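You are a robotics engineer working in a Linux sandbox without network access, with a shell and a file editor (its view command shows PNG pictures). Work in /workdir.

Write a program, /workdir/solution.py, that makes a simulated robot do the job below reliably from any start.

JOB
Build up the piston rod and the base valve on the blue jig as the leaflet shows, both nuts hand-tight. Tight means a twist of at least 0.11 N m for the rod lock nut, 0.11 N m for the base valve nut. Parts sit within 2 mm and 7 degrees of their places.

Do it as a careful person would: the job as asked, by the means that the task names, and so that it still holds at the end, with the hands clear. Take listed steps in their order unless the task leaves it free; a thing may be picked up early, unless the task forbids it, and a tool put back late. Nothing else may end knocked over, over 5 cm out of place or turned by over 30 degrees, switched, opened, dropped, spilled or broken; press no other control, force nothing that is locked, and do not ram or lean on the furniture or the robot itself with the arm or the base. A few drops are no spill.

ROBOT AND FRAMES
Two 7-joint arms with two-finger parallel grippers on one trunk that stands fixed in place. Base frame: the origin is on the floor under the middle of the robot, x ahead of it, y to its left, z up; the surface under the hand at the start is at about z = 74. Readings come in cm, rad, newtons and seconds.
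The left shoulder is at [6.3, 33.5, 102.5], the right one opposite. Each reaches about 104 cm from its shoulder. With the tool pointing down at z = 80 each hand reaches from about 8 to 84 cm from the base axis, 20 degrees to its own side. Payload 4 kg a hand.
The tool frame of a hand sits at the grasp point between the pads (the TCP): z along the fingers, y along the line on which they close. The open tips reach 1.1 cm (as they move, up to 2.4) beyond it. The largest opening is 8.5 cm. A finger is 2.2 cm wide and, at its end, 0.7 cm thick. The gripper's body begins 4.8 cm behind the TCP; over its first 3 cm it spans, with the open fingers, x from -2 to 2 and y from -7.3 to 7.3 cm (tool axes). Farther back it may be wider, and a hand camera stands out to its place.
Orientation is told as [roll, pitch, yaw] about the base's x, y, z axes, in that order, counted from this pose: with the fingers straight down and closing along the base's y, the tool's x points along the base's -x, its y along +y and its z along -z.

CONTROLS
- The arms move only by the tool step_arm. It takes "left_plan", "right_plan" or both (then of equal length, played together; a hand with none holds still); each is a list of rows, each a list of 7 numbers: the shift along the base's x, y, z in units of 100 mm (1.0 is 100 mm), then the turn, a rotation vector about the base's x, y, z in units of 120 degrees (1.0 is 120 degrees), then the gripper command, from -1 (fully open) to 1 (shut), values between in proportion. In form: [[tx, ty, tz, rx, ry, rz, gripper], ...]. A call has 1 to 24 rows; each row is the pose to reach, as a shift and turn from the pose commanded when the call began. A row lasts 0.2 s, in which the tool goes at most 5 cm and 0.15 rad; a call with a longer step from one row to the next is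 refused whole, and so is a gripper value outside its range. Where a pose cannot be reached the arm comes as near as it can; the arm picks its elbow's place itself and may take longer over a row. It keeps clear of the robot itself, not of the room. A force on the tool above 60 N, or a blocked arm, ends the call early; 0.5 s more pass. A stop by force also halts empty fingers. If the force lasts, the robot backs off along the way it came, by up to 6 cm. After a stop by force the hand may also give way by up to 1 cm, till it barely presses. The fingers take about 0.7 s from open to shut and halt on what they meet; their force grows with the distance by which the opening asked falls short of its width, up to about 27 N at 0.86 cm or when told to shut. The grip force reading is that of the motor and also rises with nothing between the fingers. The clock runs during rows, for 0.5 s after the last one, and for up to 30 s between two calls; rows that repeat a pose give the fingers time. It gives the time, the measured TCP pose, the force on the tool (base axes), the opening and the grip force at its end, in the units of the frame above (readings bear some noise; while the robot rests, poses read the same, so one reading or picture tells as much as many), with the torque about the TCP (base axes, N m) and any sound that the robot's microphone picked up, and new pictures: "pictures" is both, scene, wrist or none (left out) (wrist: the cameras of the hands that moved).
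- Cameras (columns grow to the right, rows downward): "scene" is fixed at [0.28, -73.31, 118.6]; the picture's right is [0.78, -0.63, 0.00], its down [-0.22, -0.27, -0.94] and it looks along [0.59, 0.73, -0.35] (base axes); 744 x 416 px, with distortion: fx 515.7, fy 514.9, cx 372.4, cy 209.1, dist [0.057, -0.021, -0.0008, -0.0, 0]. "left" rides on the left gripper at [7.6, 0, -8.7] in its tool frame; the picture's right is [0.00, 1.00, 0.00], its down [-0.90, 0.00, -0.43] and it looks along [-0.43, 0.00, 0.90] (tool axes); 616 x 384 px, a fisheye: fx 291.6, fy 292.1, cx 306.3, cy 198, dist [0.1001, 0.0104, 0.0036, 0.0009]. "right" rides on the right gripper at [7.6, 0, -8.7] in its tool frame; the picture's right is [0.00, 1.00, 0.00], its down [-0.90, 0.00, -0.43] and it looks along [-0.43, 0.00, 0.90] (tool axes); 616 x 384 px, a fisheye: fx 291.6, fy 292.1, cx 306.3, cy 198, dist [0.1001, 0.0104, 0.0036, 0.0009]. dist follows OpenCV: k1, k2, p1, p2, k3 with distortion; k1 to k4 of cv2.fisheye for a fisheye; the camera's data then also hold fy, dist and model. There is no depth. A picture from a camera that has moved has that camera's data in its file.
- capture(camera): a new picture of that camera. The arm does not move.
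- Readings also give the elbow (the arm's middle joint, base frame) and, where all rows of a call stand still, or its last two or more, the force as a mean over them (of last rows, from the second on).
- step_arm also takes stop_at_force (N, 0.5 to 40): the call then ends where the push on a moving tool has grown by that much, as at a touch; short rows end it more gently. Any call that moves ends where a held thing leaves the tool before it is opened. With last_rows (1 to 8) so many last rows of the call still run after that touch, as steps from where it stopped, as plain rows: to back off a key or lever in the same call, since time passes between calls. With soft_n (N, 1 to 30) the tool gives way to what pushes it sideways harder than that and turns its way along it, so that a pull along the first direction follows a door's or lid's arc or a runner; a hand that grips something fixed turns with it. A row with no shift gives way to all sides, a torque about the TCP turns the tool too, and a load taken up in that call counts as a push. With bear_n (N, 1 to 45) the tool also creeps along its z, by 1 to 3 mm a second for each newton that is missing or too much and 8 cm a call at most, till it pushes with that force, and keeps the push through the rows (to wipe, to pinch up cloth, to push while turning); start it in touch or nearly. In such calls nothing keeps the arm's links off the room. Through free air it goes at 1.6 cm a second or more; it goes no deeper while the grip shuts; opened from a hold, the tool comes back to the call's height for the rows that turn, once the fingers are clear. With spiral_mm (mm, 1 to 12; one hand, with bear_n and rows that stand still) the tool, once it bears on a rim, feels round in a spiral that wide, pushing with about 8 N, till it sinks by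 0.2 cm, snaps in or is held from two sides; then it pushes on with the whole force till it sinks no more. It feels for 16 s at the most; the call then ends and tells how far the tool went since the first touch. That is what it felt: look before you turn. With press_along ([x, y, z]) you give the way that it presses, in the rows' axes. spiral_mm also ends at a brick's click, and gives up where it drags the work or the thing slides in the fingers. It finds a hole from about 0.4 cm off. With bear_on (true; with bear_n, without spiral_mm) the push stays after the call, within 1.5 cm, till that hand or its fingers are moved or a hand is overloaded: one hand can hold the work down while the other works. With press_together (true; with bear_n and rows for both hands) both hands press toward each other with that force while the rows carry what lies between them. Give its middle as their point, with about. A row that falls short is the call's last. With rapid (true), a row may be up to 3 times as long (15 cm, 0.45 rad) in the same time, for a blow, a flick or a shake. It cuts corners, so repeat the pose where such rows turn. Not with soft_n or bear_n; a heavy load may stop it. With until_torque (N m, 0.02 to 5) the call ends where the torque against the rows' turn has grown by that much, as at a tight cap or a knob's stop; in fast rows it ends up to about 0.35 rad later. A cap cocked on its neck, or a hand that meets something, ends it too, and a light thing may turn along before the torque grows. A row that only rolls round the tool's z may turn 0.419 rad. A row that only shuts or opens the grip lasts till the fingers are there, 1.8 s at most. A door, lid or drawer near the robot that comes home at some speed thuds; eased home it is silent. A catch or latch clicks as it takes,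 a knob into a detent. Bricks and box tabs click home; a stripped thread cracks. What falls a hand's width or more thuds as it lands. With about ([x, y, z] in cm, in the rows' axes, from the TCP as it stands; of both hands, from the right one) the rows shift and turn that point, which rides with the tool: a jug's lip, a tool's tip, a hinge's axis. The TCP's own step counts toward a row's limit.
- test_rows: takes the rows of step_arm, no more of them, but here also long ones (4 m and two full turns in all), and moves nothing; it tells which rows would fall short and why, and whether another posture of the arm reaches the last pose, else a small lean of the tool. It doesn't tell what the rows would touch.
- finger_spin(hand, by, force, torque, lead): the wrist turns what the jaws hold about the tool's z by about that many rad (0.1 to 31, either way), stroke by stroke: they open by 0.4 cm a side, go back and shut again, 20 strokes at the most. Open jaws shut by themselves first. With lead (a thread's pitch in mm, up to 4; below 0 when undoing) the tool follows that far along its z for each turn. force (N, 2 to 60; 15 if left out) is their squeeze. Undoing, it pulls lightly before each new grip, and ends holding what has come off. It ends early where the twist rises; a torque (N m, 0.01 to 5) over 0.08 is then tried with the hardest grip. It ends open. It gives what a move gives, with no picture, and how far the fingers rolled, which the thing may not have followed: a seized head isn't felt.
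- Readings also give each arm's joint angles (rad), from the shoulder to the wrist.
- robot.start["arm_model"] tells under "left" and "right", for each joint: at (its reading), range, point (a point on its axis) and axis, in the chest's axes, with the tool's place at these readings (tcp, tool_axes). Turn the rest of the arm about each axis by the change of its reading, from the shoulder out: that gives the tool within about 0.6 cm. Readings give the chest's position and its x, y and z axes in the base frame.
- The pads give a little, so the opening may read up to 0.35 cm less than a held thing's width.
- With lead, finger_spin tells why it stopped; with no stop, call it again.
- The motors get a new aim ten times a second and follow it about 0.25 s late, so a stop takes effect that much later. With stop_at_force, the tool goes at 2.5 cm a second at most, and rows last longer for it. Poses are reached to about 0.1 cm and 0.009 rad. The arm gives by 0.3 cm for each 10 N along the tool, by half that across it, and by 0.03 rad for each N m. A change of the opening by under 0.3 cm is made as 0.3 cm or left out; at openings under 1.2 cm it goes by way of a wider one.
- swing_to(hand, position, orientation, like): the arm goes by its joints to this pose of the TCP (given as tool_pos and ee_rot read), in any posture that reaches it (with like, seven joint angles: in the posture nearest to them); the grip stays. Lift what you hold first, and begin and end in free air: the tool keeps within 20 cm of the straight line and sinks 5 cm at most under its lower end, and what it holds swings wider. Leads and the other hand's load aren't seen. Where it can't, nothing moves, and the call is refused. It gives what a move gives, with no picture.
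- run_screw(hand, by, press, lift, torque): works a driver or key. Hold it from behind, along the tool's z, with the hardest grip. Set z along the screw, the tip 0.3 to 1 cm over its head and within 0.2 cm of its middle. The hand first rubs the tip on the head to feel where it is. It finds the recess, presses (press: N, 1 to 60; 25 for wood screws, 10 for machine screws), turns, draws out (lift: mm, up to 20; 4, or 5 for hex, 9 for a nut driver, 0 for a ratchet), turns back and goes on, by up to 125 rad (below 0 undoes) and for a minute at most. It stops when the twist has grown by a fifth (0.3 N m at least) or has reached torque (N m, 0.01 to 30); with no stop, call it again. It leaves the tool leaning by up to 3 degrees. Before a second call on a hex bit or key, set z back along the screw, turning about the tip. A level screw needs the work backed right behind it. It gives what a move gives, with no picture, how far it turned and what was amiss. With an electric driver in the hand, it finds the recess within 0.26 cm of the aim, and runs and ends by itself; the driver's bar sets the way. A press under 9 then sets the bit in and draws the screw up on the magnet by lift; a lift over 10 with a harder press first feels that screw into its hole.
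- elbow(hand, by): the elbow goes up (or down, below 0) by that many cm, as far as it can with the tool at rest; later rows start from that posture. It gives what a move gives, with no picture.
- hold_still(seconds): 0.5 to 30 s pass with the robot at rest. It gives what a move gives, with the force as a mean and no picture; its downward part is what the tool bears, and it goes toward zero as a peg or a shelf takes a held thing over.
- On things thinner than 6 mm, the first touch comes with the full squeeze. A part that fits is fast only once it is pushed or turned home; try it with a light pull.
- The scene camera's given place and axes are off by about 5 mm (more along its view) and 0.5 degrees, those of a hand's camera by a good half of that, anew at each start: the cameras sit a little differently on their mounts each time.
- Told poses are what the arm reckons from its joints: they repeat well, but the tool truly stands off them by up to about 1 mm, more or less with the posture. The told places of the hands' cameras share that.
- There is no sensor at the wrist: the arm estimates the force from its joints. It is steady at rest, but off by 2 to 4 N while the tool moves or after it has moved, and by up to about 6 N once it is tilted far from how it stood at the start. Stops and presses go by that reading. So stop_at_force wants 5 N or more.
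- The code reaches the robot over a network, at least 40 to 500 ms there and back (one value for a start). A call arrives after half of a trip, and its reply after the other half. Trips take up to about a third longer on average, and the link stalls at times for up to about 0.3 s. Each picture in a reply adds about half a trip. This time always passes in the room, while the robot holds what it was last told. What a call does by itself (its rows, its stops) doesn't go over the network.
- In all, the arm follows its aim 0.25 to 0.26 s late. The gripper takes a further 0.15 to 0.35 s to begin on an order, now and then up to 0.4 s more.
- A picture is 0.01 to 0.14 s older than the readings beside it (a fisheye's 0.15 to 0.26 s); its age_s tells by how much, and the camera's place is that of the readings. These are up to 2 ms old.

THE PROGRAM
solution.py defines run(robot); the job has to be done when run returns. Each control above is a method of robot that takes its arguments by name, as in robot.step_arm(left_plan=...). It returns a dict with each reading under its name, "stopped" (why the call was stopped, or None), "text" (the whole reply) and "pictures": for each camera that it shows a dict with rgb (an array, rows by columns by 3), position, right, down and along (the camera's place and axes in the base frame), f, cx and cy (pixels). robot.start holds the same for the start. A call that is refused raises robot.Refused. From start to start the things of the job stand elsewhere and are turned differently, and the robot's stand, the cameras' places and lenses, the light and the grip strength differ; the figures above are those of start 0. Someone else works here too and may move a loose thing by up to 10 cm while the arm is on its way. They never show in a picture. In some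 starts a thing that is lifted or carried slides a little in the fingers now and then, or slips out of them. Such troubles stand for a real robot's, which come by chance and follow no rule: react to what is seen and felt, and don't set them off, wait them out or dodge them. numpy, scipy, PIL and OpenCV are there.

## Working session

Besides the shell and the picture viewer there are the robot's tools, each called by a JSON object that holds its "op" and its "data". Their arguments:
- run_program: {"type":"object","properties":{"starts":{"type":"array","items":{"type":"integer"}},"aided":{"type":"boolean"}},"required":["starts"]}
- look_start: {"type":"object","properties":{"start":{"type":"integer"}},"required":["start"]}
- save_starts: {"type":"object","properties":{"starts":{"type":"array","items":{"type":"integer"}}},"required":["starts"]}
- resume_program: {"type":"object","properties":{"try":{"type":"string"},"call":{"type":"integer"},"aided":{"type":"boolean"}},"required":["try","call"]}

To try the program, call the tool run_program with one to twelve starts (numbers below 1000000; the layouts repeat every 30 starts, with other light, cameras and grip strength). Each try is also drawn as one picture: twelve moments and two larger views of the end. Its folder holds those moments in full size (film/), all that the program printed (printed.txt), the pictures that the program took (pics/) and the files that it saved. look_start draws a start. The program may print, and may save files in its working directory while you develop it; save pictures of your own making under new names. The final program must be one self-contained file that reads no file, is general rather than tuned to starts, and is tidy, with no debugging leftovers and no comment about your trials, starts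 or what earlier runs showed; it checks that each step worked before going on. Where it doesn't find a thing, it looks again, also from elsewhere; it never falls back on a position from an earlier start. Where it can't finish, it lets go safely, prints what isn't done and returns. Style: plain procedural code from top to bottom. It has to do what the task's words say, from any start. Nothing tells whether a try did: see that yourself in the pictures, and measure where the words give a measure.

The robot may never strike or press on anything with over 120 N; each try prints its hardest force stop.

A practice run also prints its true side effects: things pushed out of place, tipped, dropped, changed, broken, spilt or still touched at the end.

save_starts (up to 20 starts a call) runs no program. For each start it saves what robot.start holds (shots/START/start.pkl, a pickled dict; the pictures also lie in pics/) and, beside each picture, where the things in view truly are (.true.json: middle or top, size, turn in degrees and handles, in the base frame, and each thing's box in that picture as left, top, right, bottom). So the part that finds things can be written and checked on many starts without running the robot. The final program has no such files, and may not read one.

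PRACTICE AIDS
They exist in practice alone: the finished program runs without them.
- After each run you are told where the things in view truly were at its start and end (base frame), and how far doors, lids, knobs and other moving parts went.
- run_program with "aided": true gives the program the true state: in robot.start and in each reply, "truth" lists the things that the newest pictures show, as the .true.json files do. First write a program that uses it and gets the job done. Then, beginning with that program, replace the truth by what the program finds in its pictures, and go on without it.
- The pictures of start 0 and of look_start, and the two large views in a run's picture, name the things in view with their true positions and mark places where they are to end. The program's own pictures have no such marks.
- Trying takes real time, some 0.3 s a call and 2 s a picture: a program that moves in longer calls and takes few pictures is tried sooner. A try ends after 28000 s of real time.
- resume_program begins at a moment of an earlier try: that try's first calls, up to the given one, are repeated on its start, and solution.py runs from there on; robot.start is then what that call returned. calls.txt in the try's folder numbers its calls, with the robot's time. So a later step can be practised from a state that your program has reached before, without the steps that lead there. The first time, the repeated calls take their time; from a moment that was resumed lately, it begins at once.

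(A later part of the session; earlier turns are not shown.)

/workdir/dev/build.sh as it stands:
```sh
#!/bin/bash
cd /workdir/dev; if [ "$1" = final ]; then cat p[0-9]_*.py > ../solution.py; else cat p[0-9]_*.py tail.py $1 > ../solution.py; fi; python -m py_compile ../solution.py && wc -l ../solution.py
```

```bash
cd /workdir/dev; cat tail.py; cat x_head.py; cat x7.py; cat ed.py lib.py; cat an.py
```

```text
# ======== dev only
import pickle as _pk, traceback as _tb
np.set_printoptions(precision=2,suppress=True,linewidth=250,legacy='1.25')
_LOG=[]; _TR=[]; _ST=[]; _N=[0]; _TRUTH=[None]; _TARGET=[None]
def _s(x):
    if isinstance(x,dict): return 'view' if 'rgb' in x else 'dict'
    if isinstance(x,SimpleNamespace) and hasattr(x,'take'): return f'<{x.thing.name} {x.thing.xy} {x.hand} t{x.tilt} {x.take:.0f}/{x.put:.0f} post {getattr(x,"post",None)}>'
    if isinstance(x,SimpleNamespace) and hasattr(x,'way'): return f'<turn {x.thing.name} {x.hand} grip {x.way[-1]} -> t{x.tilt:.0f} w{x.width} pt {x.point} rest {x.rest:.2f}>'
    if isinstance(x,SimpleNamespace) and hasattr(x,'lean'): return f'<{x.name} {x.xy} foot {x.foot:.1f} lean {_s(x.lean)} to {x.toward:.0f}>'
    if isinstance(x,SimpleNamespace): return '<'+' '.join(f'{k}={_s(v)}' for k,v in vars(x).items())+'>'
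    if isinstance(x,(list,tuple)): return '('+','.join(_s(v) for v in x[:8])+')'
    if isinstance(x,(float,np.floating)): return '%.2f'%x
    return str(x)
def _t(s): _TR.append('%4d %6.1f %s%s'%(_N[0],now.reply['clock'],' '*len(_ST),s))
def _true(name,xy):
    return ' '.join(f"{t['name']} {t['centre']} yaw {t['yaw']} tilt {t.get('tilt')}" for t in (_TRUTH[0] or []) if np.hypot(*np.subtract(t['centre'][:2],xy))<3.5)
def _wrap(n,enter=False):
    f=globals()[n]
    def g(*a,**k):
        if enter: _t(f'>{n} {_s(a)}')
        _ST.append(n)
        if n=='inspect': _TARGET[0]=(a[0].name,a[0].xy.copy(),_N[0])
        try: r=f(*a,**k)
        finally: _ST.pop()
        _t(f'{n} {"" if enter else _s(a)} -> {_s(r) if n!="survey" else ""}')
        if n=='take_stock': _t('stock '+' '.join(f'{t.name}{t.xy}{"" if t.lean==0 else t.lean}' for t in now.things)+f' board {_s(now.board)} leaflet {_s(now.leaflet)}')
        if n=='fit_outline': _t('truth '+_true(a[1],a[2]))
        if n=='carry': h=a[0].hand; _t(f'elbow off {np.array(now.reply[h+"_elbow"])-arm_posture(h,pose_of(h))[2]}')
        return r
    globals()[n]=g
for _n in ('fit','take','set_down','wedge','thread_on','screw_on','grasp','survey','inspect','put_on'): _wrap(_n,True)
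for _n in ('choose','fit_mount','take_stock','sight','part_centre','face_share','corner_heading','offset_in_hand','ease_past','holds','strangers_near','carry','way_between','choose_turn','choose_place','fit_outline'): _wrap(_n)
_look=look
def look(hand):
    v=_look(hand); _LOG.append(dict({k:x for k,x in v.items() if k not in('rgb','tone')},clock=now.reply['clock'],call=_N[0],truth=_TRUTH[0],tag=_ST[-1] if _ST else '',step=now.todo[0] if now.todo else None,sighted=dict(now.sighted),jig=getattr(now,'jig',None),board=getattr(now,'board',None),mount=dict(now.mount),target=_TARGET[0],sum=int(v['rgb'].astype(np.int64).sum()))); return v
_lower=lower
def lower(hand,pose,step,force):
    ok=_lower(hand,pose,step,force)
    if not ok or _ST[-1:]==['wedge']: _t(f'lower{"" if ok else "!"} {hand} want {pose} at {pose_of(hand)} F {now.reply[hand+"_ft_force"]} w {opening(hand)} g {now.reply[hand+"_finger_force"]} {(now.reply["stopped"] or "")[:70]}')
    return ok
_move=move
def move(hand,*t,**k):
    ok=_move(hand,*t,**k)
    if not ok: _t(f'move! {hand} want {np.array(t[-1])} at {pose_of(hand)} F {now.reply[hand+"_ft_force"]} w {opening(hand)} {(now.reply["stopped"] or "")[:110]}')
    return ok
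class _Robot:
    def __init__(s,r): s.r=r; s.Refused=r.Refused; s.start=r.start
    def __getattr__(s,n):
        def g(**k):
            _N[0]+=1
            try: r=getattr(s.r,n)(**k)
            except s.Refused as e: _t(f'REFUSED {n} {str(k)[:200]} {str(e)[:300]}'); raise
            _TRUTH[0]=r.pop('truth',None)
            x=[l for l in r['text'].split('\n') if l and not l.startswith(('left_','right_','chest','clock','left joints','right joints','stopped in'))]
            if n=='finger_spin': h=k['hand']; _t(f'spin {r[h+"_tool_pos"]} yaw {np.degrees(r[h+"_ee_rot"][2]):.0f} F {r[h+"_ft_force"]} w {r[h+"_gripper_width"]} {x}'[:300])
            elif x and not k.get('pictures'): _t(f'text {n} {x}'[:300])
            elif n!='step_arm' and r['stopped']: _t(f'stopped {n} {r["stopped"]}')
            return r
        return g
_run=run
def run(robot):
    try: _run(_Robot(robot))
    except Exception: print(_tb.format_exc()[-900:])
    finally:
        _pk.dump(_LOG,open('views.pkl','wb')); open('trace.txt','w').write('\n'.join(_TR)+'\n')

def init(robot):
    robot=_Robot(robot)
    now.robot, now.reply, now.hand = robot, robot.start, None
    now.grip={hand:-1.0 for hand in SIDE}
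    now.mount={'left':np.array([-0.197,-0.0937,0.2078,-0.0022,-0.002,-0.003]),'right':np.array([-0.0341,0.0719,-0.1964,0.0014,0.0008,-0.0019])}
    now.todo, now.things, now.not_there, now.sighted = list(STEPS), [], [], {}
    now.done, now.surveys, now.aim = [], 0, {}
    for h in SIDE: note(h,robot.start)
    now.jig=(np.array([59.93,3.0]),90.0); now.jig_for={h:now.jig for h in SIDE}
def st(h,tag=''):
    r=now.reply; return f"{tag} {pose_of(h)} Fz {r[h+'_ft_force'][2]} w {opening(h)} g {r[h+'_finger_force']}"+(' STOP' if r['stopped'] else '')
def run(robot):
    try: init(robot); exp()
    except Exception: print(_tb.format_exc()[-900:])
    finally:
        _pk.dump(_LOG,open('views.pkl','wb')); open('trace.txt','w').write('\n'.join(_TR)+'\n')
def run(robot):
    try: init(robot); exp()
    except Exception: print(_tb.format_exc()[-900:])
    finally:
        _pk.dump(_LOG,open('views.pkl','wb')); open('trace.txt','w').write('\n'.join(_TR)+'\n')
def exp():
    now.mount={h:np.zeros(6) for h in SIDE}; now.leaflet=now.board=None
    get_bearings()
    for name in ('large disc','small disc'):
        plan=take(name,(38,)); h=plan.hand; set_down(plan); th=now.things[-1]; w=PARTS[name].width
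        az=pose_of(h)[3]
        for tilt,up in ((38,0),(38,.08),(0,0),(0,.08),(20,.04),(38,.04)):
            hover=pose_for(th.xy,TABLE+5.5,az,tilt,w)
            move(h,above(th.xy,hover),width=w+3,hold=1); v=look(h); th.xy=part_centre(v,name,th.xy,TABLE,.84); fs=face_share(v,name,th.xy,TABLE)
            hover=pose_for(th.xy,TABLE+5.5,az,tilt,w); grip=pose_for(th.xy,TABLE,az,tilt,w)
            move(h,hover,width=w+.7,hold=3); lower(h,shifted(grip,dz=.6),.4,9); lower(h,shifted(grip,dz=-.5),.05,5)
            z=pose_of(h)[2]-grip[2]; F=now.reply[h+'_ft_force'][2]
            if up: move(h,at_height(grip,pose_of(h)[2]+up))
            z2=pose_of(h)[2]-grip[2]
            jaws(h,w-1); w1=opening(h); F1=now.reply[h+'_ft_force'][2]
            move(h,shifted(grip,dz=2),step=.3); move(h,hover,step=1.5); move(h,shifted(hover,dx=-4),hover,step=3); v=look(h)
            t=[t for t in _TRUTH[0] if np.hypot(*np.subtract(t['centre'][:2],th.xy))<2.5]
            print(name[:5],tilt,up,f'fs {fs:.1f} touch {z:.2f} F {F} z {z2:.2f} w {w1} F {F1} -> w {opening(h)}',[(x['centre'][2],x['tilt']) for x in t])
            lower(h,shifted(grip,dz=.15),.4,9); jaws(h,w+1); move(h,hover)
        now.things.remove(th); th.name='base valve nut'; now.things.append(th)
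def sub(f,*pairs):
    s=open(f).read()
    for a,b in zip(pairs[::2],pairs[1::2]):
        assert s.count(a)==1,(s.count(a),a[:80])
        s=s.replace(a,b)
    open(f,'w').write(s)
def fn(f,name,text):
    import re
    s=open(f).read(); m=re.search(r'^def %s\(.*?(?=^def |^# -----|\Z)'%name,s,re.S|re.M); assert m,name
    tail='\n\n\n' if m.end()<len(s) else '\n'
    s=s[:m.start()]+(text.strip('\n')+tail if text else '')+s[m.end():]; open(f,'w').write(s)
import glob as _g
for _f in sorted(_g.glob('/workdir/dev/p[0-9]_*.py')): exec(compile(open(_f).read(),_f,'exec'))
from dio import views,grid as mgrid
import pickle,glob,sys,json
from PIL import Image
def crop(v,xy,z,half=3,n=200):
    g=level_grid(xy,(half,half),2*half/n,z)[::-1,::-1][:n,:n]; p=project(v,g).astype(np.float32)
    return cv2.remap(v['rgb'],p[...,0],p[...,1],cv2.INTER_CUBIC)
def label(im,s):
    im=np.ascontiguousarray(im); cv2.putText(im,s,(2,11),0,.38,(255,255,0),1); return im
import re,time
def restore(run):
    L=open(f'/workdir/runs/{run}/trace.txt').read().split('\n'); num=lambda s:[float(x) for x in re.findall(r'-?\d+\.?\d*(?:e-?\d+)?',s)]
    f=[num(l.split('->')[1]) for l in L if 'fit_mount' in l and 'None' not in l]; now.jig=(np.array(f[-1][6:8]),f[-1][8])
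    s=[l for l in L if ' stock ' in l][0].split(' stock ')[1]; a,b=s.split(' board '); b,c=b.split(' leaflet ')
    now.board=(np.array(num(b)[:2]),num(b)[2]); now.leaflet=num(c); now.done=[]; now.todo=list(STEPS); now.hand=None
    now.things=[new_thing(n.strip(),np.array(num(x)),PEG_SEAT if PARTS[n.strip()].lift<0 else TABLE,0) for n,x in re.findall(r'([a-z -]+)\[(.*?)\]',a)]
import sys,re,glob,numpy as np
for d in sorted(glob.glob(f'/workdir/runs/{sys.argv[1]}_*')):
    L=open(d+'/trace.txt').read().split('\n'); out=[]; name=''; n=0; fs=[]
    for i,l in enumerate(L):
        m=re.search(r'>fit \(\((.*?),',l)
        if m: name=m[1].split()[-1][:6] if 'disc' not in m[1] else m[1][:5]
        m=re.search(r'offset_in_hand .*-> \[ *(\S+) +(\S+) *\]',l)
        if m and np.hypot(float(m[1]),float(m[2]))>.17: out.append(f'{name}:off({m[1]},{m[2]})')
        if 'lower!' in l: n+=1
        if '>thread_on' in l or '>grasp' in l: n=0
        if 'grasp  ->' in l and (n or 'False' in l): out.append(f'{name}:grasp{n}'+('F' if 'False' in l else ''))
        m=re.search(r'ease_past .*>,(\S+?),.*-> (\w+)',l)
        if m:
            if n or m[2]=='False': out.append(f'{name}:{"sh" if m[1].startswith("89") else "tip"}{n}'+('F' if m[2]=='False' else ''))
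            n=0
        if 'is_seated' in l and 'face_share' in L[i-1]: fs.append(L[i-1].split()[-1].lstrip('0'))
        if 'is_seated' in l and 'False' in l: out.append(f'{name}:UNSEATED')
        if 'move!' in l or 'REFUSED' in l: out.append(f'{name}:{"move!" if "move!" in l else "REF"}@{l.split()[0]}')
        if 'heard' in l: out.append(f'{name}:thud')
        if '>survey' in l: out.append('S')
    print(d[-3:],' '.join(out)[:700]); 
    if len(sys.argv)>2: print('    ',' '.join(fs))
Run 025: cone: upright hand, preset opening 1.95, lower in .05 steps until finger_force>=1.5 (z~.15-.25 over touch) held 4/4 starts for 20 s; force jumps to 18 N (loses it) if shortfall >~.12; t38 wedge held 3/4.
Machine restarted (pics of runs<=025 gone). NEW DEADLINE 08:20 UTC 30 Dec
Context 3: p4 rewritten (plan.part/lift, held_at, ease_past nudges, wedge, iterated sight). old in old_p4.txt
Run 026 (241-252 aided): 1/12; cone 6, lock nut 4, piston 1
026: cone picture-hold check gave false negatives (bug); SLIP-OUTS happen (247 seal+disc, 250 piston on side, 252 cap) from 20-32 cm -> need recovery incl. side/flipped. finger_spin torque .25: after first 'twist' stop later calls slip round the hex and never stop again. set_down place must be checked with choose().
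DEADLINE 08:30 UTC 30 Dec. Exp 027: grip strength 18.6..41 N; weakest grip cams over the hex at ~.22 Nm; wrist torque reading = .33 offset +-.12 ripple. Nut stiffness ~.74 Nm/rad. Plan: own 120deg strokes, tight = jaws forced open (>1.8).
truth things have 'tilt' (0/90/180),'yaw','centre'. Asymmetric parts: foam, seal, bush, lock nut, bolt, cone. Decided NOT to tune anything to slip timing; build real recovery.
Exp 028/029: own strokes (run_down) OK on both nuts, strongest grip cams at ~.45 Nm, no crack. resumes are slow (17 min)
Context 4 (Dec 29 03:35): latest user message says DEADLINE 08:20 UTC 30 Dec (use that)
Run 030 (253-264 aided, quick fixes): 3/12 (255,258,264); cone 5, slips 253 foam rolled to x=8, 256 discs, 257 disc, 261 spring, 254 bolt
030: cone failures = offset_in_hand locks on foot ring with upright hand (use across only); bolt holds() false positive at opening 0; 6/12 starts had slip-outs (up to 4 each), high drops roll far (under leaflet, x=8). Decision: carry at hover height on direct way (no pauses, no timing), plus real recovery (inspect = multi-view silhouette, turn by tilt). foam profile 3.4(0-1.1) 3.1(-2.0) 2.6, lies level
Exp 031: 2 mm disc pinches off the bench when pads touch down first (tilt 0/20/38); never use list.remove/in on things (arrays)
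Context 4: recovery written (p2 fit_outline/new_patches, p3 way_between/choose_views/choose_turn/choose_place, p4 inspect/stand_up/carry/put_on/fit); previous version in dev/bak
```

```bash
cd /workdir/dev; ./build.sh final; python -m pyflakes ../solution.py 2>&1 | head; cat dio.py; ls /workdir/runs | tail -30; df -h /workdir | tail -1
```

```text
1267 ../solution.py
python3.13: No module named pyflakes
import pickle,glob,numpy as np,cv2
from PIL import Image
from p1_core import tones
np.set_printoptions(precision=2,suppress=True,linewidth=220)
def views(run):
    run=run if '/' in run else '/workdir/runs/'+run
    L=pickle.load(open(run+'/views.pkl','rb')); P={}
    for f in glob.glob(run+'/pics/*.png'):
        if 'scene' in f: continue
        a=np.array(Image.open(f).convert('RGB')); P[int(a.astype(np.int64).sum())]=(a,f)
    out=[]
    for v in L:
        if v['sum'] in P: v['rgb'],v['file']=P[v['sum']]; v['tone']=tones(v['rgb']); out.append(v)
    return out
def grid(ims,cols,out):
    h=max(i.shape[0] for i in ims); w=max(i.shape[1] for i in ims)
    W=np.zeros((h*((len(ims)+cols-1)//cols),w*cols,3),np.uint8)
    for k,i in enumerate(ims):
        if i.ndim==2: i=np.dstack([i]*3)
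        W[k//cols*h:k//cols*h+i.shape[0],k%cols*w:k%cols*w+i.shape[1]]=np.clip(i,0,255)
    Image.fromarray(W).save(out)
025_start60
026_start241
026_start242
026_start243
026_start244
026_start245
026_start246
026_start247
026_start248
026_start249
026_start250
026_start251
026_start252
027_start252
028_start251
029_start251
030_start253
030_start254
030_start255
030_start256
030_start257
030_start258
030_start259
030_start260
030_start261
030_start262
030_start263
030_start264
031_start247
031_start258
/dev/vda        252G  3.2G   79G   4% /
```

View /workdir/start0/pics/000_scene.png

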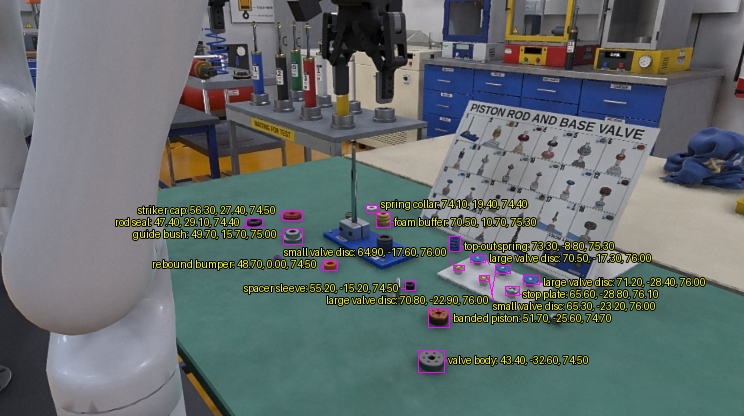

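```bash
cd /workdir/dev; ./build.sh
```

```text
1334 ../solution.py
```

{"op": "run_program", "data": {"starts": [265,266,267], "aided": true}}

```text
start 265: the program ran to its end; ended at 1485 s after 805 calls; force stops 0; side effects: none; picture: runs/032_start265/film.png
truly, at the start (base frame, cm): foam buffer middle [59.4, 31.5, 75.3], turned 109.0 degrees; striker cap middle [72.1, 26.7, 74.5], turned -105.0 degrees; rod seal middle [37.0, 12.6, 74.4], turned 60.0 degrees; guide bush middle [50.8, 35.8, 75.0], turned 146.0 degrees; rebound bumper middle [43.0, 16.8, 74.5], turned -93.0 degrees; top-out spring middle [63.1, 39.9, 75.3], turned -94.0 degrees; spring collar middle [73.3, 41.2, 74.4], turned 32.0 degrees; stop plate middle [61.6, -33.4, 76.1], turned -91.0 degrees; small valve disc middle [61.7, -22.2, 76.0], turned -91.0 degrees; large valve disc middle [67.3, -22.3, 76.0], turned -91.0 degrees; banded piston middle [56.8, -12.1, 74.7], turned 25.0 degrees; large valve disc middle [67.2, -27.9, 76.0], turned -91.0 degrees; small valve disc middle [61.6, -27.8, 76.0], turned -91.0 degrees; spacer sleeve middle [50.5, 6.2, 74.5], turned -15.0 degrees; valve body middle [49.5, -12.2, 74.5], turned 91.0 degrees; large valve disc middle [67.2, -33.5, 76.0], turned -91.0 degrees
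truly, at the end (base frame, cm): foam buffer middle [60.0, 7.5, 79.5], turned 100.0 degrees; striker cap middle [60.0, 7.5, 81.3], turned -131.0 degrees; rod seal middle [60.0, 7.5, 82.2], turned 59.0 degrees; guide bush middle [60.0, 7.5, 83.7], turned 125.0 degrees; large valve disc middle [60.0, -2.5, 79.6], turned -53.0 degrees; banded piston middle [60.0, 7.5, 91.4], turned 25.0 degrees; large valve disc middle [60.0, 7.5, 92.3], turned -65.0 degrees; valve body middle [60.0, -2.5, 78.9], turned 127.0 degrees; cone spring middle [59.9, -2.5, 80.3], turned 179.0 degrees; valve bolt middle [60.0, -2.5, 79.7], turned -155.0 degrees; rod lock nut middle [60.0, 7.5, 94.3], turned -141.0 degrees; base valve nut middle [60.0, -2.5, 81.4], turned 174.0 degrees
All parts are fitted and both nuts are tight.

start 266: the program ran to its end; ended at 1882 s after 964 calls; force stops 0; side effects: none; picture: runs/032_start266/film.png
truly, at the start (base frame, cm): foam buffer middle [61.9, 33.5, 75.3], turned 79.0 degrees; striker cap middle [69.8, -1.6, 74.5], turned -97.0 degrees; rod seal middle [66.3, 10.6, 74.4], turned -34.0 degrees; guide bush middle [83.7, 10.7, 75.0], turned -36.0 degrees; rebound bumper middle [47.1, -11.6, 74.5], turned 129.0 degrees; top-out spring middle [73.5, 29.5, 75.3], turned -129.0 degrees; spring collar middle [39.3, 9.2, 74.4], turned 17.0 degrees; stop plate middle [60.6, -38.7, 76.1], turned -120.0 degrees; small valve disc middle [66.2, -29.0, 76.0], turned -120.0 degrees; large valve disc middle [71.0, -31.8, 76.0], turned -120.0 degrees; banded piston middle [73.6, -14.7, 74.7], turned -168.0 degrees; large valve disc middle [68.2, -36.6, 76.0], turned -120.0 degrees; small valve disc middle [63.4, -33.8, 76.0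], turned -120.0 degrees; spacer sleeve middle [38.8, -22.7, 74.5], turned -112.0 degrees; valve body middle [50.6, -46.6, 74.5], turned 68.0 degrees; large valve disc middle [65.5, -41.5, 76.0], turned -120.0 degrees
truly, at the end (base frame, cm): foam buffer middle [60.0, -2.5, 79.5], turned 60.0 degrees; striker cap middle [60.0, -2.5, 81.3], turned -44.0 degrees; rod seal middle [60.0, -2.5, 82.2], turned -44.0 degrees; guide bush middle [60.0, -2.5, 83.7], turned -45.0 degrees; rebound bumper middle [60.0, -2.5, 85.2], turned 165.0 degrees; top-out spring middle [60.0, -2.4, 86.9], turned -165.0 degrees; spring collar middle [60.0, -2.5, 88.6], turned -38.0 degrees; stop plate middle [60.0, -2.5, 89.9], turned -82.0 degrees; large valve disc middle [60.0, -12.5, 79.6], turned -139.0 degrees; banded piston middle [60.0, -2.5, 91.4], turned -138.0 degrees; large valve disc middle [60.0, -2.5, 92.3], turned -105.0 degrees; small valve disc middle [60.1, -2.5, 92.6], turned -115.0 degrees; spacer sleeve middle [60.0, -2.5, 93.2], turned -77.0 degrees; valve body middle [60.0, -12.5, 78.9], turned 41.0 degrees; cone spring middle [60.0, -12.4, 80.3], turned -72.0 degrees; valve bolt middle [60.0, -12.5, 79.7], turned -155.0 degrees
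All parts are fitted and both nuts are tight.

start 267: the program ran to its end; ended at 1470 s after 809 calls; force stops 0; side effects: none; picture: runs/032_start267/film.png
truly, at the start (base frame, cm): foam buffer middle [56.0, 27.8, 75.3], turned -159.0 degrees; striker cap middle [55.6, -10.6, 74.5], turned 94.0 degrees; rod seal middle [52.7, -19.8, 74.4], turned -148.0 degrees; guide bush middle [53.2, 4.3, 75.0], turned -52.0 degrees; rebound bumper middle [76.1, -1.0, 74.5], turned -11.0 degrees; top-out spring middle [79.2, -11.7, 75.3], turned 74.0 degrees; spring collar middle [66.2, 8.3, 74.4], turned -96.0 degrees; stop plate middle [71.6, -37.9, 76.1], turned -79.0 degrees; small valve disc middle [69.3, -26.9, 76.0], turned -79.0 degrees; large valve disc middle [74.8, -25.8, 76.0], turned -79.0 degrees; banded piston middle [42.1, -21.7, 74.7], turned -108.0 degrees; large valve disc middle [75.9, -31.3, 76.0], turned -79.0 degrees; small valve disc middle [70.4, -32.4, 76.0], turned -79.0 degrees; spacer sleeve middle [53.7, -42.6, 74.5], turned 136.0 degrees; valve body middle [73.2, -49.5, 74.5], turned -77.0 degrees; large valve disc middle [77.0, -36.8, 76.0], turned -79.0 degrees
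truly, at the end (base frame, cm): foam buffer middle [65.0, -7.5, 79.5], turned 157.0 degrees; striker cap middle [65.0, -7.5, 81.3], turned 70.0 degrees; rod seal middle [65.0, -7.5, 82.2], turned -112.0 degrees; guide bush middle [65.0, -7.5, 83.7], turned -33.0 degrees; rebound bumper middle [65.0, -7.5, 85.2], turned -2.0 degrees; top-out spring middle [65.0, -7.4, 86.9], turned 86.0 degrees; spring collar middle [65.0, -7.5, 88.6], turned -106.0 degrees; stop plate middle [65.0, -7.5, 89.9], turned -62.0 degrees; large valve disc middle [65.0, -7.5, 90.6], turned -56.0 degrees; banded piston middle [65.0, -7.5, 91.4], turned -76.0 degrees; large valve disc middle [65.0, -17.5, 79.6], turned -72.0 degrees; small valve disc middle [64.9, -7.5, 92.6], turned -69.0 degrees; spacer sleeve middle [64.9, -7.5, 93.2], turned -155.0 degrees; valve body middle [65.0, -17.5, 78.9], turned -53.0 degrees; large valve disc middle [64.9, -7.5, 92.3], turned -88.0 degrees; cone spring middle [65.0, -17.4, 80.3], turned -140.0 degrees
All parts are fitted and both nuts are tight.
```

```bash
cd /workdir/dev; cat > an.py <<'E'
import sys,re,glob,numpy as np
for d in sorted(glob.glob(f'/workdir/runs/{sys.argv[1]}_*')):
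    L=open(d+'/trace.txt').read().split('\n'); out=[]; name=''; n=0; fs=[]
    for i,l in enumerate(L):
        m=re.search(r'>fit \(\((.*?),',l)
        if m: name=m[1].split()[-1][:6] if 'disc' not in m[1] else m[1][:5]
        m=re.search(r'offset_in_hand .*-> \[ *(\S+) +(\S+) *\]',l)
        if m and np.hypot(float(m[1]),float(m[2]))>.17: out.append(f'{name}:off({m[1]},{m[2]})')
        if 'lower!' in l: n+=1
        if '>thread_on' in l or '>grasp' in l: n=0
        if 'grasp  ->' in l and (n or 'False' in l): out.append(f'{name}:grasp{n}'+('F' if 'False' in l else ''))
        m=re.search(r'ease_past .*>,(\S+?),.*-> (\w+)',l)
        if m:
            if n or m[2]=='False': out.append(f'{name}:{"sh" if m[1].startswith("89") else "tip"}{n}'+('F' if m[2]=='False' else ''))
            n=0
        if 'put_on  -> True' in l:
            k=[x for x in L[i-4:i] if 'face_share' in x]; fs.append(k[-1].split()[-1].lstrip('0') if k else '-')
        if 'put_on  -> False' in l: out.append(f'{name}:PUTFAIL@{l.split()[0]}')
        if 'move!' in l or 'REFUSED' in l: out.append(f'{name}:{"move!" if "move!" in l else "REF"}@{l.split()[0]}')
        if 'heard' in l: out.append(f'{name}:thud')
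        if '>survey' in l: out.append('S')
        if '>inspect' in l: out.append('I')
        if '>set_down' in l: out.append(f'{name}:down')
        if 'way_between' in l and 'None' in l.split('->')[-1]: out.append(f'{name}:noway')
        if 'choose_turn' in l: out.append('T' if 'None' not in l.split('->')[-1] else 'T!')
        m=re.search(r'elbow off \[(.*)\]',l)
        if m:
            e=np.linalg.norm([float(x) for x in m[1].split()])
            if e>8: out.append(f'{name}:el{e:.0f}')
    print(d[-3:],' '.join(out)[:900]); 
    if len(sys.argv)>2: print('    ',' '.join(fs))
E
python an.py 032 f
```

```text
265 S buffer:el28 seal:el10 piston:el17 bolt:noway bolt:el16 large:el9
     .77 .83 .81 .81 .71 .46 .88 .94 .69 .81 1.00 .85 .81 1.00 1.00 .90 1.00 .88 1.00 1.00
266 S buffer:noway buffer:sh1 seal:noway bumper:noway spring:noway collar:noway plate:noway small:noway small:thud small:move!@275 S small:PUTFAIL@306 small:noway large:noway piston:noway large:noway I S I S I small:grasp1F I small:grasp1 sleeve:noway bolt:el28 body:el13
     .75 .81 .79 .79 .73 .69 .88 .88 .73 .90 1.00 .85 .75 1.00 .67 .85 1.00 .85 1.00 1.00
267 S buffer:sh3 cap:noway seal:noway bush:el15 plate:noway small:noway large:noway piston:noway small:noway sleeve:noway bolt:el17
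     .77 .81 .81 .79 .73 .71 .85 .90 .62 .92 .90 .85 .83 1.00 .58 .83 1.00 .85 1.00 1.00
```

```bash
cd /workdir/runs; awk '$1>=262 && $1<=312' 032_start266/trace.txt | cut -c1-260 | head -40; echo; grep -n -m1 '>inspect' 032_start266/trace.txt; awk '/>inspect/{f=1} f{print; n++} n>75{exit}' 032_start266/trace.txt | cut -c1-330
```

```text
 264  569.0   face_share (view,stop plate,[59.88 -2.57],89.65) -> 0.88
 265  571.4  put_on  -> True
 265  571.4 fit  -> True
 265  571.4 >fit ((small disc,rod,16.20))
 265  571.4  choose ((<small disc [ 63.18 -33.85] foot 75.9 lean 0 to 0>,<small disc [ 65.98 -29.  ] foot 75.9 lean 0 to 0>),(38,30,46,22),(small disc,rod,16.20)) -> <small disc [ 63.18 -33.85] right t38 -30/30 post None>
 265  571.4  sight (right,(small disc,rod,16.20),29.93,38) -> [59.88 -2.57]
 265  571.4  >take (<small disc [ 63.18 -33.85] right t38 -30/30 post [59.88 -2.57]>)
 268  580.6   part_centre (view,small disc,[ 63.18 -33.85],75.90,0.84) -> [ 63.23 -33.96]
 268  580.6   face_share (view,small disc,[ 63.23 -33.96],75.90) -> 1.00
 268  580.6   strangers_near (view,<small disc [ 63.23 -33.96] foot 75.9 lean 0 to 0>) -> False
 268  580.6   >grasp (<small disc [ 63.23 -33.96] right t38 -30/30 post [59.88 -2.57]>,[ 62.68 -33.64  82.1  -30.    38.  ],[ 62.68 -33.64  78.1  -30.    38.  ])
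 272  588.3    holds (<small disc [ 63.23 -33.96] right t38 -30/30 post [59.88 -2.57]>) -> True
 274  591.5    holds (<small disc [ 63.23 -33.96] right t38 -30/30 post [59.88 -2.57]>) -> True
 274  591.5   grasp  -> True
 274  591.5  take  -> True
 274  591.5  >put_on (<small disc [ 63.23 -33.96] right t38 -30/30 post [59.88 -2.57]>,(small disc,rod,16.20))
 274  591.5    way_between (right,[ 62.7  -33.68  82.15 -30.29  37.7 ],[54.13 -5.88 98.4  29.93 38.  ],1.90,0.95) -> None
 274  591.5    holds (<small disc [ 63.23 -33.96] right t38 -30/30 post [59.88 -2.57]>) -> True
 275  591.5    text step_arm ['heard: thud']
 275  594.0    move! right want [ 62.7  -33.68 106.   -30.29  37.7 ] at [ 62.63 -33.66 106.03 -30.29  37.59] F [-0.1, 0.4, 1.3] w 0.92 stopped in row 6 (right hand): the held thing left the tool; the commanded pose is now the measured one
 277  599.8   carry (<small disc [ 63.23 -33.96] right t38 -30/30 post [59.88 -2.57]>,[54.13 -5.88 98.4  29.93 38.  ]) -> True
 277  599.8   elbow off [ 0.33 -0.64 -0.06]
 277  599.8   holds (<small disc [ 63.23 -33.96] right t38 -30/30 post [59.88 -2.57]>) -> False
 277  599.8   >survey ()
 306  658.5   survey  -> 
 306  658.5   take_stock ((view,view,view,view,view,view,view,view)) -> True
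 306  658.5   stock spacer sleeve[ 38.63 -22.89] cone spring[ 42.06 -13.85] small disc[ 45.8  -30.56]None valve bolt[47.35 -2.28] valve body[ 50.49 -46.59] base valve nut[ 50.92 -22.91] rod lock nut[58.82  7.38] banded piston[ 73.57 -14.72] large disc[ 65.22 -
 306  658.5  put_on  -> False
 306  658.5  choose ((<small disc [ 65.98 -29.  ] foot 75.9 lean 0 to 0>),(38,30,46,22),(small disc,rod,16.20)) -> <small disc [ 65.98 -29.  ] right t38 20/30 post None>
 306  658.5  sight (right,(small disc,rod,16.20),29.93,38) -> [59.88 -2.57]
 306  658.5  >take (<small disc [ 65.98 -29.  ] right t38 20/30 post [59.88 -2.57]>)
 309  670.4   part_centre (view,small disc,[ 65.98 -29.  ],75.90,0.84) -> [ 66.12 -28.99]
 309  670.4   face_share (view,small disc,[ 66.12 -28.99],75.90) -> 1.00
 309  670.4   >grasp (<small disc [ 66.12 -28.99] right t38 20/30 post [59.88 -2.57]>,[ 65.52 -29.21  82.1   20.    38.  ],[ 65.52 -29.21  78.1   20.    38.  ])

360: 394  838.0  >inspect (<small disc [ 45.8  -30.56] foot 74.0 lean None to 0>)
 394  838.0  >inspect (<small disc [ 45.8  -30.56] foot 74.0 lean None to 0>)
 405  863.7   fit_outline ((view,view,view,view),small disc,[ 45.8  -30.56]) -> (0.50,[ 45.88 -30.53],459.22,1.94)
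 405  863.7   truth small valve disc [46.0, -30.5, 74.1] yaw -151.0 tilt 180
 405  863.7  inspect  -> None
 405  863.7  >survey ()
 432  917.2  survey  -> 
 432  917.2  take_stock ((view,view,view,view,view,view,view,view)) -> True
 432  917.2  stock spacer sleeve[ 38.63 -22.89] cone spring[ 42.06 -13.85] valve bolt[47.35 -2.28] valve body[ 50.49 -46.59] base valve nut[ 50.92 -22.91] rod lock nut[58.82  7.38] small disc[ 97.98 -51.45]None large disc[ 70.82 -31.8 ] board ([ 65.6  -35.25],60) leaflet (77.15,-44.55,-0.60)
 432  917.2  >inspect (<small disc [ 97.98 -51.45] foot 74.0 lean None to 0>)
 432  917.2  inspect  -> None
 432  917.2  >survey ()
 460  971.4  survey  -> 
 460  971.4  take_stock ((view,view,view,view,view,view,view,view)) -> True
 460  971.4  stock spacer sleeve[ 38.63 -22.89] cone spring[ 42.06 -13.85] small disc[ 45.82 -30.51]None valve bolt[47.35 -2.28] valve body[ 50.49 -46.59] base valve nut[ 50.92 -22.91] rod lock nut[58.82  7.38] large disc[ 70.82 -31.8 ] board ([ 65.6  -35.25],60) leaflet (77.15,-44.55,-0.60)
 460  971.4  >inspect (<small disc [ 45.82 -30.51] foot 74.0 lean None to 0>)
 471 1000.0   fit_outline ((view,view,view,view),small disc,[ 45.82 -30.51]) -> (0.50,[ 45.86 -30.52],505.99,2.21)
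 471 1000.0   truth small valve disc [46.0, -30.5, 74.1] yaw -151.0 tilt 180
 471 1000.0  inspect  -> None
 471 1000.0  choose ((<small disc [ 45.86 -30.52] foot 74.0 lean 0 to 506>),(38,30,46,22),(small disc,rod,18.45)) -> <small disc [ 45.86 -30.52] left t38 -60/-30 post None>
 471 1000.0  sight (left,(small disc,rod,18.45),-30.07,38) -> [59.94 -2.48]
 471 1000.0  >take (<small disc [ 45.86 -30.52] left t38 -60/-30 post [59.94 -2.48]>)
 474 1007.1   part_centre (view,small disc,[ 45.86 -30.52],74.00,0.84) -> [ 45.88 -30.48]
 474 1007.1   face_share (view,small disc,[ 45.88 -30.48],74.00) -> 1.00
 474 1007.1   >grasp (<small disc [ 45.88 -30.48] left t38 -60/-30 post [59.94 -2.48]>,[ 45.56 -29.94  82.1  -60.    38.  ],[ 45.56 -29.94  76.6  -60.    38.  ])
 477 1017.6    lower! left want [ 45.56 -29.94  76.2  -60.    38.  ] at [ 45.54 -29.93  76.56 -60.09  37.87] F [0.0, -0.6, 1.3] w 2.81 g 0.1 stopped in row 21 (left hand): the force on the tool changed by as muc
 478 1019.5    holds (<small disc [ 45.88 -30.48] left t38 -60/-30 post [59.94 -2.48]>) -> False
 481 1024.5    holds (<small disc [ 45.88 -30.48] left t38 -60/-30 post [59.94 -2.48]>) -> False
 481 1024.5   grasp  -> False
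 482 1026.7  take  -> False
 482 1026.7  >inspect (<small disc [ 45.88 -30.48] foot 74.0 lean None to 506>)
 492 1044.1   fit_outline ((view,view,view,view),small disc,[ 45.88 -30.48]) -> (0.74,[ 46.68 -32.21],187.38,178.00)
 492 1044.1   truth small valve disc [46.8, -32.2, 74.1] yaw -144.0 tilt 180
 492 1044.1  inspect  -> None
 492 1044.1  choose ((<small disc [ 46.68 -32.21] foot 74.0 lean 0 to 367>),(38,30,46,22),(small disc,rod,18.45)) -> <small disc [ 46.68 -32.21] left t38 -60/-30 post None>
 492 1044.1  sight (left,(small disc,rod,18.45),-30.07,38) -> [59.94 -2.48]
 492 1044.1  >take (<small disc [ 46.68 -32.21] left t38 -60/-30 post [59.94 -2.48]>)
 495 1051.1   part_centre (view,small disc,[ 46.68 -32.21],74.00,0.84) -> [ 46.71 -32.23]
 495 1051.1   face_share (view,small disc,[ 46.71 -32.23],74.00) -> 1.00
 495 1051.1   >grasp (<small disc [ 46.71 -32.23] left t38 -60/-30 post [59.94 -2.48]>,[ 46.4  -31.68  82.1  -60.    38.  ],[ 46.4  -31.68  76.6  -60.    38.  ])
 498 1061.0    lower! left want [ 46.4  -31.68  76.2  -60.    38.  ] at [ 46.37 -31.65  76.55 -60.08  37.99] F [-1.6, -0.4, 0.3] w 2.83 g 0.0 stopped in row 18 (left hand): the force on the tool changed by as muc
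 499 1062.7    holds (<small disc [ 46.71 -32.23] left t38 -60/-30 post [59.94 -2.48]>) -> True
 501 1066.1    holds (<small disc [ 46.71 -32.23] left t38 -60/-30 post [59.94 -2.48]>) -> True
 501 1066.1   grasp  -> True
 501 1066.1  take  -> True
 501 1066.1  >put_on (<small disc [ 46.71 -32.23] left t38 -60/-30 post [59.94 -2.48]>,(small disc,rod,18.45))
 501 1066.1    way_between (left,[ 46.39 -31.73  82.11 -60.08  37.99],[ 54.2    0.84  98.4  -30.07  38.  ],1.90,0.95) -> ([ 54.2  -16.16  82.11 -30.07  38.  ],[ 54.2  -16.16  98.4  -30.07  38.  ],[ 54.2    0.84  98.4  -30.07  38.  ])
 502 1070.8   carry (<small disc [ 46.71 -32.23] left t38 -60/-30 post [59.94 -2.48]>,[ 54.2    0.84  98.4  -30.07  38.  ]) -> True
 502 1070.8   elbow off [-1.27 -1.82 -0.12]
 502 1070.8   holds (<small disc [ 46.71 -32.23] left t38 -60/-30 post [59.94 -2.48]>) -> True
 503 1071.8    part_centre (view,small disc,[54.79  0.53],95.76,0.60) -> [54.8   0.49]
 503 1071.8   offset_in_hand (<small disc [ 46.71 -32.23] left t38 -60/-30 post [59.94 -2.48]>) -> [ 0.01 -0.04]
 504 1073.7   >thread_on (<small disc [ 46.71 -32.23] left t38 -60/-30 post [59.93 -2.44]>,(small disc,rod,18.45))
 507 1079.2    ease_past (<small disc [ 46.71 -32.23] left t38 -60/-30 post [59.93 -2.44]>,94.50,92.70,False) -> True
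 508 1080.5   thread_on  -> True
 508 1080.5   holds (<small disc [ 46.71 -32.23] left t38 -60/-30 post [59.93 -2.44]>) -> True
 511 1085.0   face_share (view,small disc,[59.94 -2.48],92.45) -> 0.75
 512 1086.5  put_on  -> True
 512 1086.5 fit  -> True
 512 1086.5 >fit ((spacer sleeve,rod,18.70))
 512 1086.5  choose ((<spacer sleeve [ 38.63 -22.89] foot 74.0 lean 0 to 0>),(38,30,46,22),(spacer sleeve,rod,18.70)) -> <spacer sleeve [ 38.63 -22.89] left t38 -60/-30 post None>
 512 1086.5  sight (left,(spacer sleeve,rod,18.70),-30.07,38) -> [59.94 -2.48]
 512 1086.5  >take (<spacer sleeve [ 38.63 -22.89] left t38 -60/-30 post [59.94 -2.48]>)
 515 1092.3   part_centre (view,spacer sleeve,[ 38.63 -22.89],74.00,0.84) -> [ 38.68 -22.74]
 515 1092.3   face_share (view,spacer sleeve,[ 38.68 -22.74],74.00) -> 1.00
 515 1092.3   strangers_near (view,<spacer sleeve [ 38.68 -22.74] foot 74.0 lean 0 to 0>) -> False
 515 1092.3   >grasp (<spacer sleeve [ 38.68 -22.74] left t38 -60/-30 post [59.94 -2.48]>,[ 38.37 -22.19  82.1  -60.    38.  ],[ 38.37 -22.19  76.75 -60.    38.  ])
 519 1100.6    holds (<spacer sleeve [ 38.68 -22.74] left t38 -60/-30 post [59.94 -2.48]>) -> True
 521 1104.2    holds (<spacer sleeve [ 38.68 -22.74] left t38 -60/-30 post [59.94 -2.48]>) -> True
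 521 1104.2   grasp  -> True
 521 1104.2  take  -> True
 521 1104.2  >put_on (<spacer sleeve [ 38.68 -22.74] left t38 -60/-30 post [59.94 -2.48]>,(spacer sleeve,rod,18.70))
 521 1104.2    way_between (left,[ 38.37 -22.08  82.11 -59.87  38.1 ],[ 54.2    0.85  98.55 -30.07  38.  ],1.80,0.90) -> None
 521 1104.2    holds (<spacer sleeve [ 38.68 -22.74] left t38 -60/-30 post [59.94 -2.48]>) -> True
 524 1109.9   carry (<spacer sleeve [ 38.68 -22.74] left t38 -60/-30 post [59.94 -2.48]>,[ 54.2    0.85  98.55 -30.07  38.  ]) -> True
 524 1109.9   elbow off [ 0.05  0.09 -0.07]
 524 1109.9   holds (<spacer sleeve [ 38.68 -22.74] left t38 -60/-30 post [59.94 -2.48]>) -> True
```

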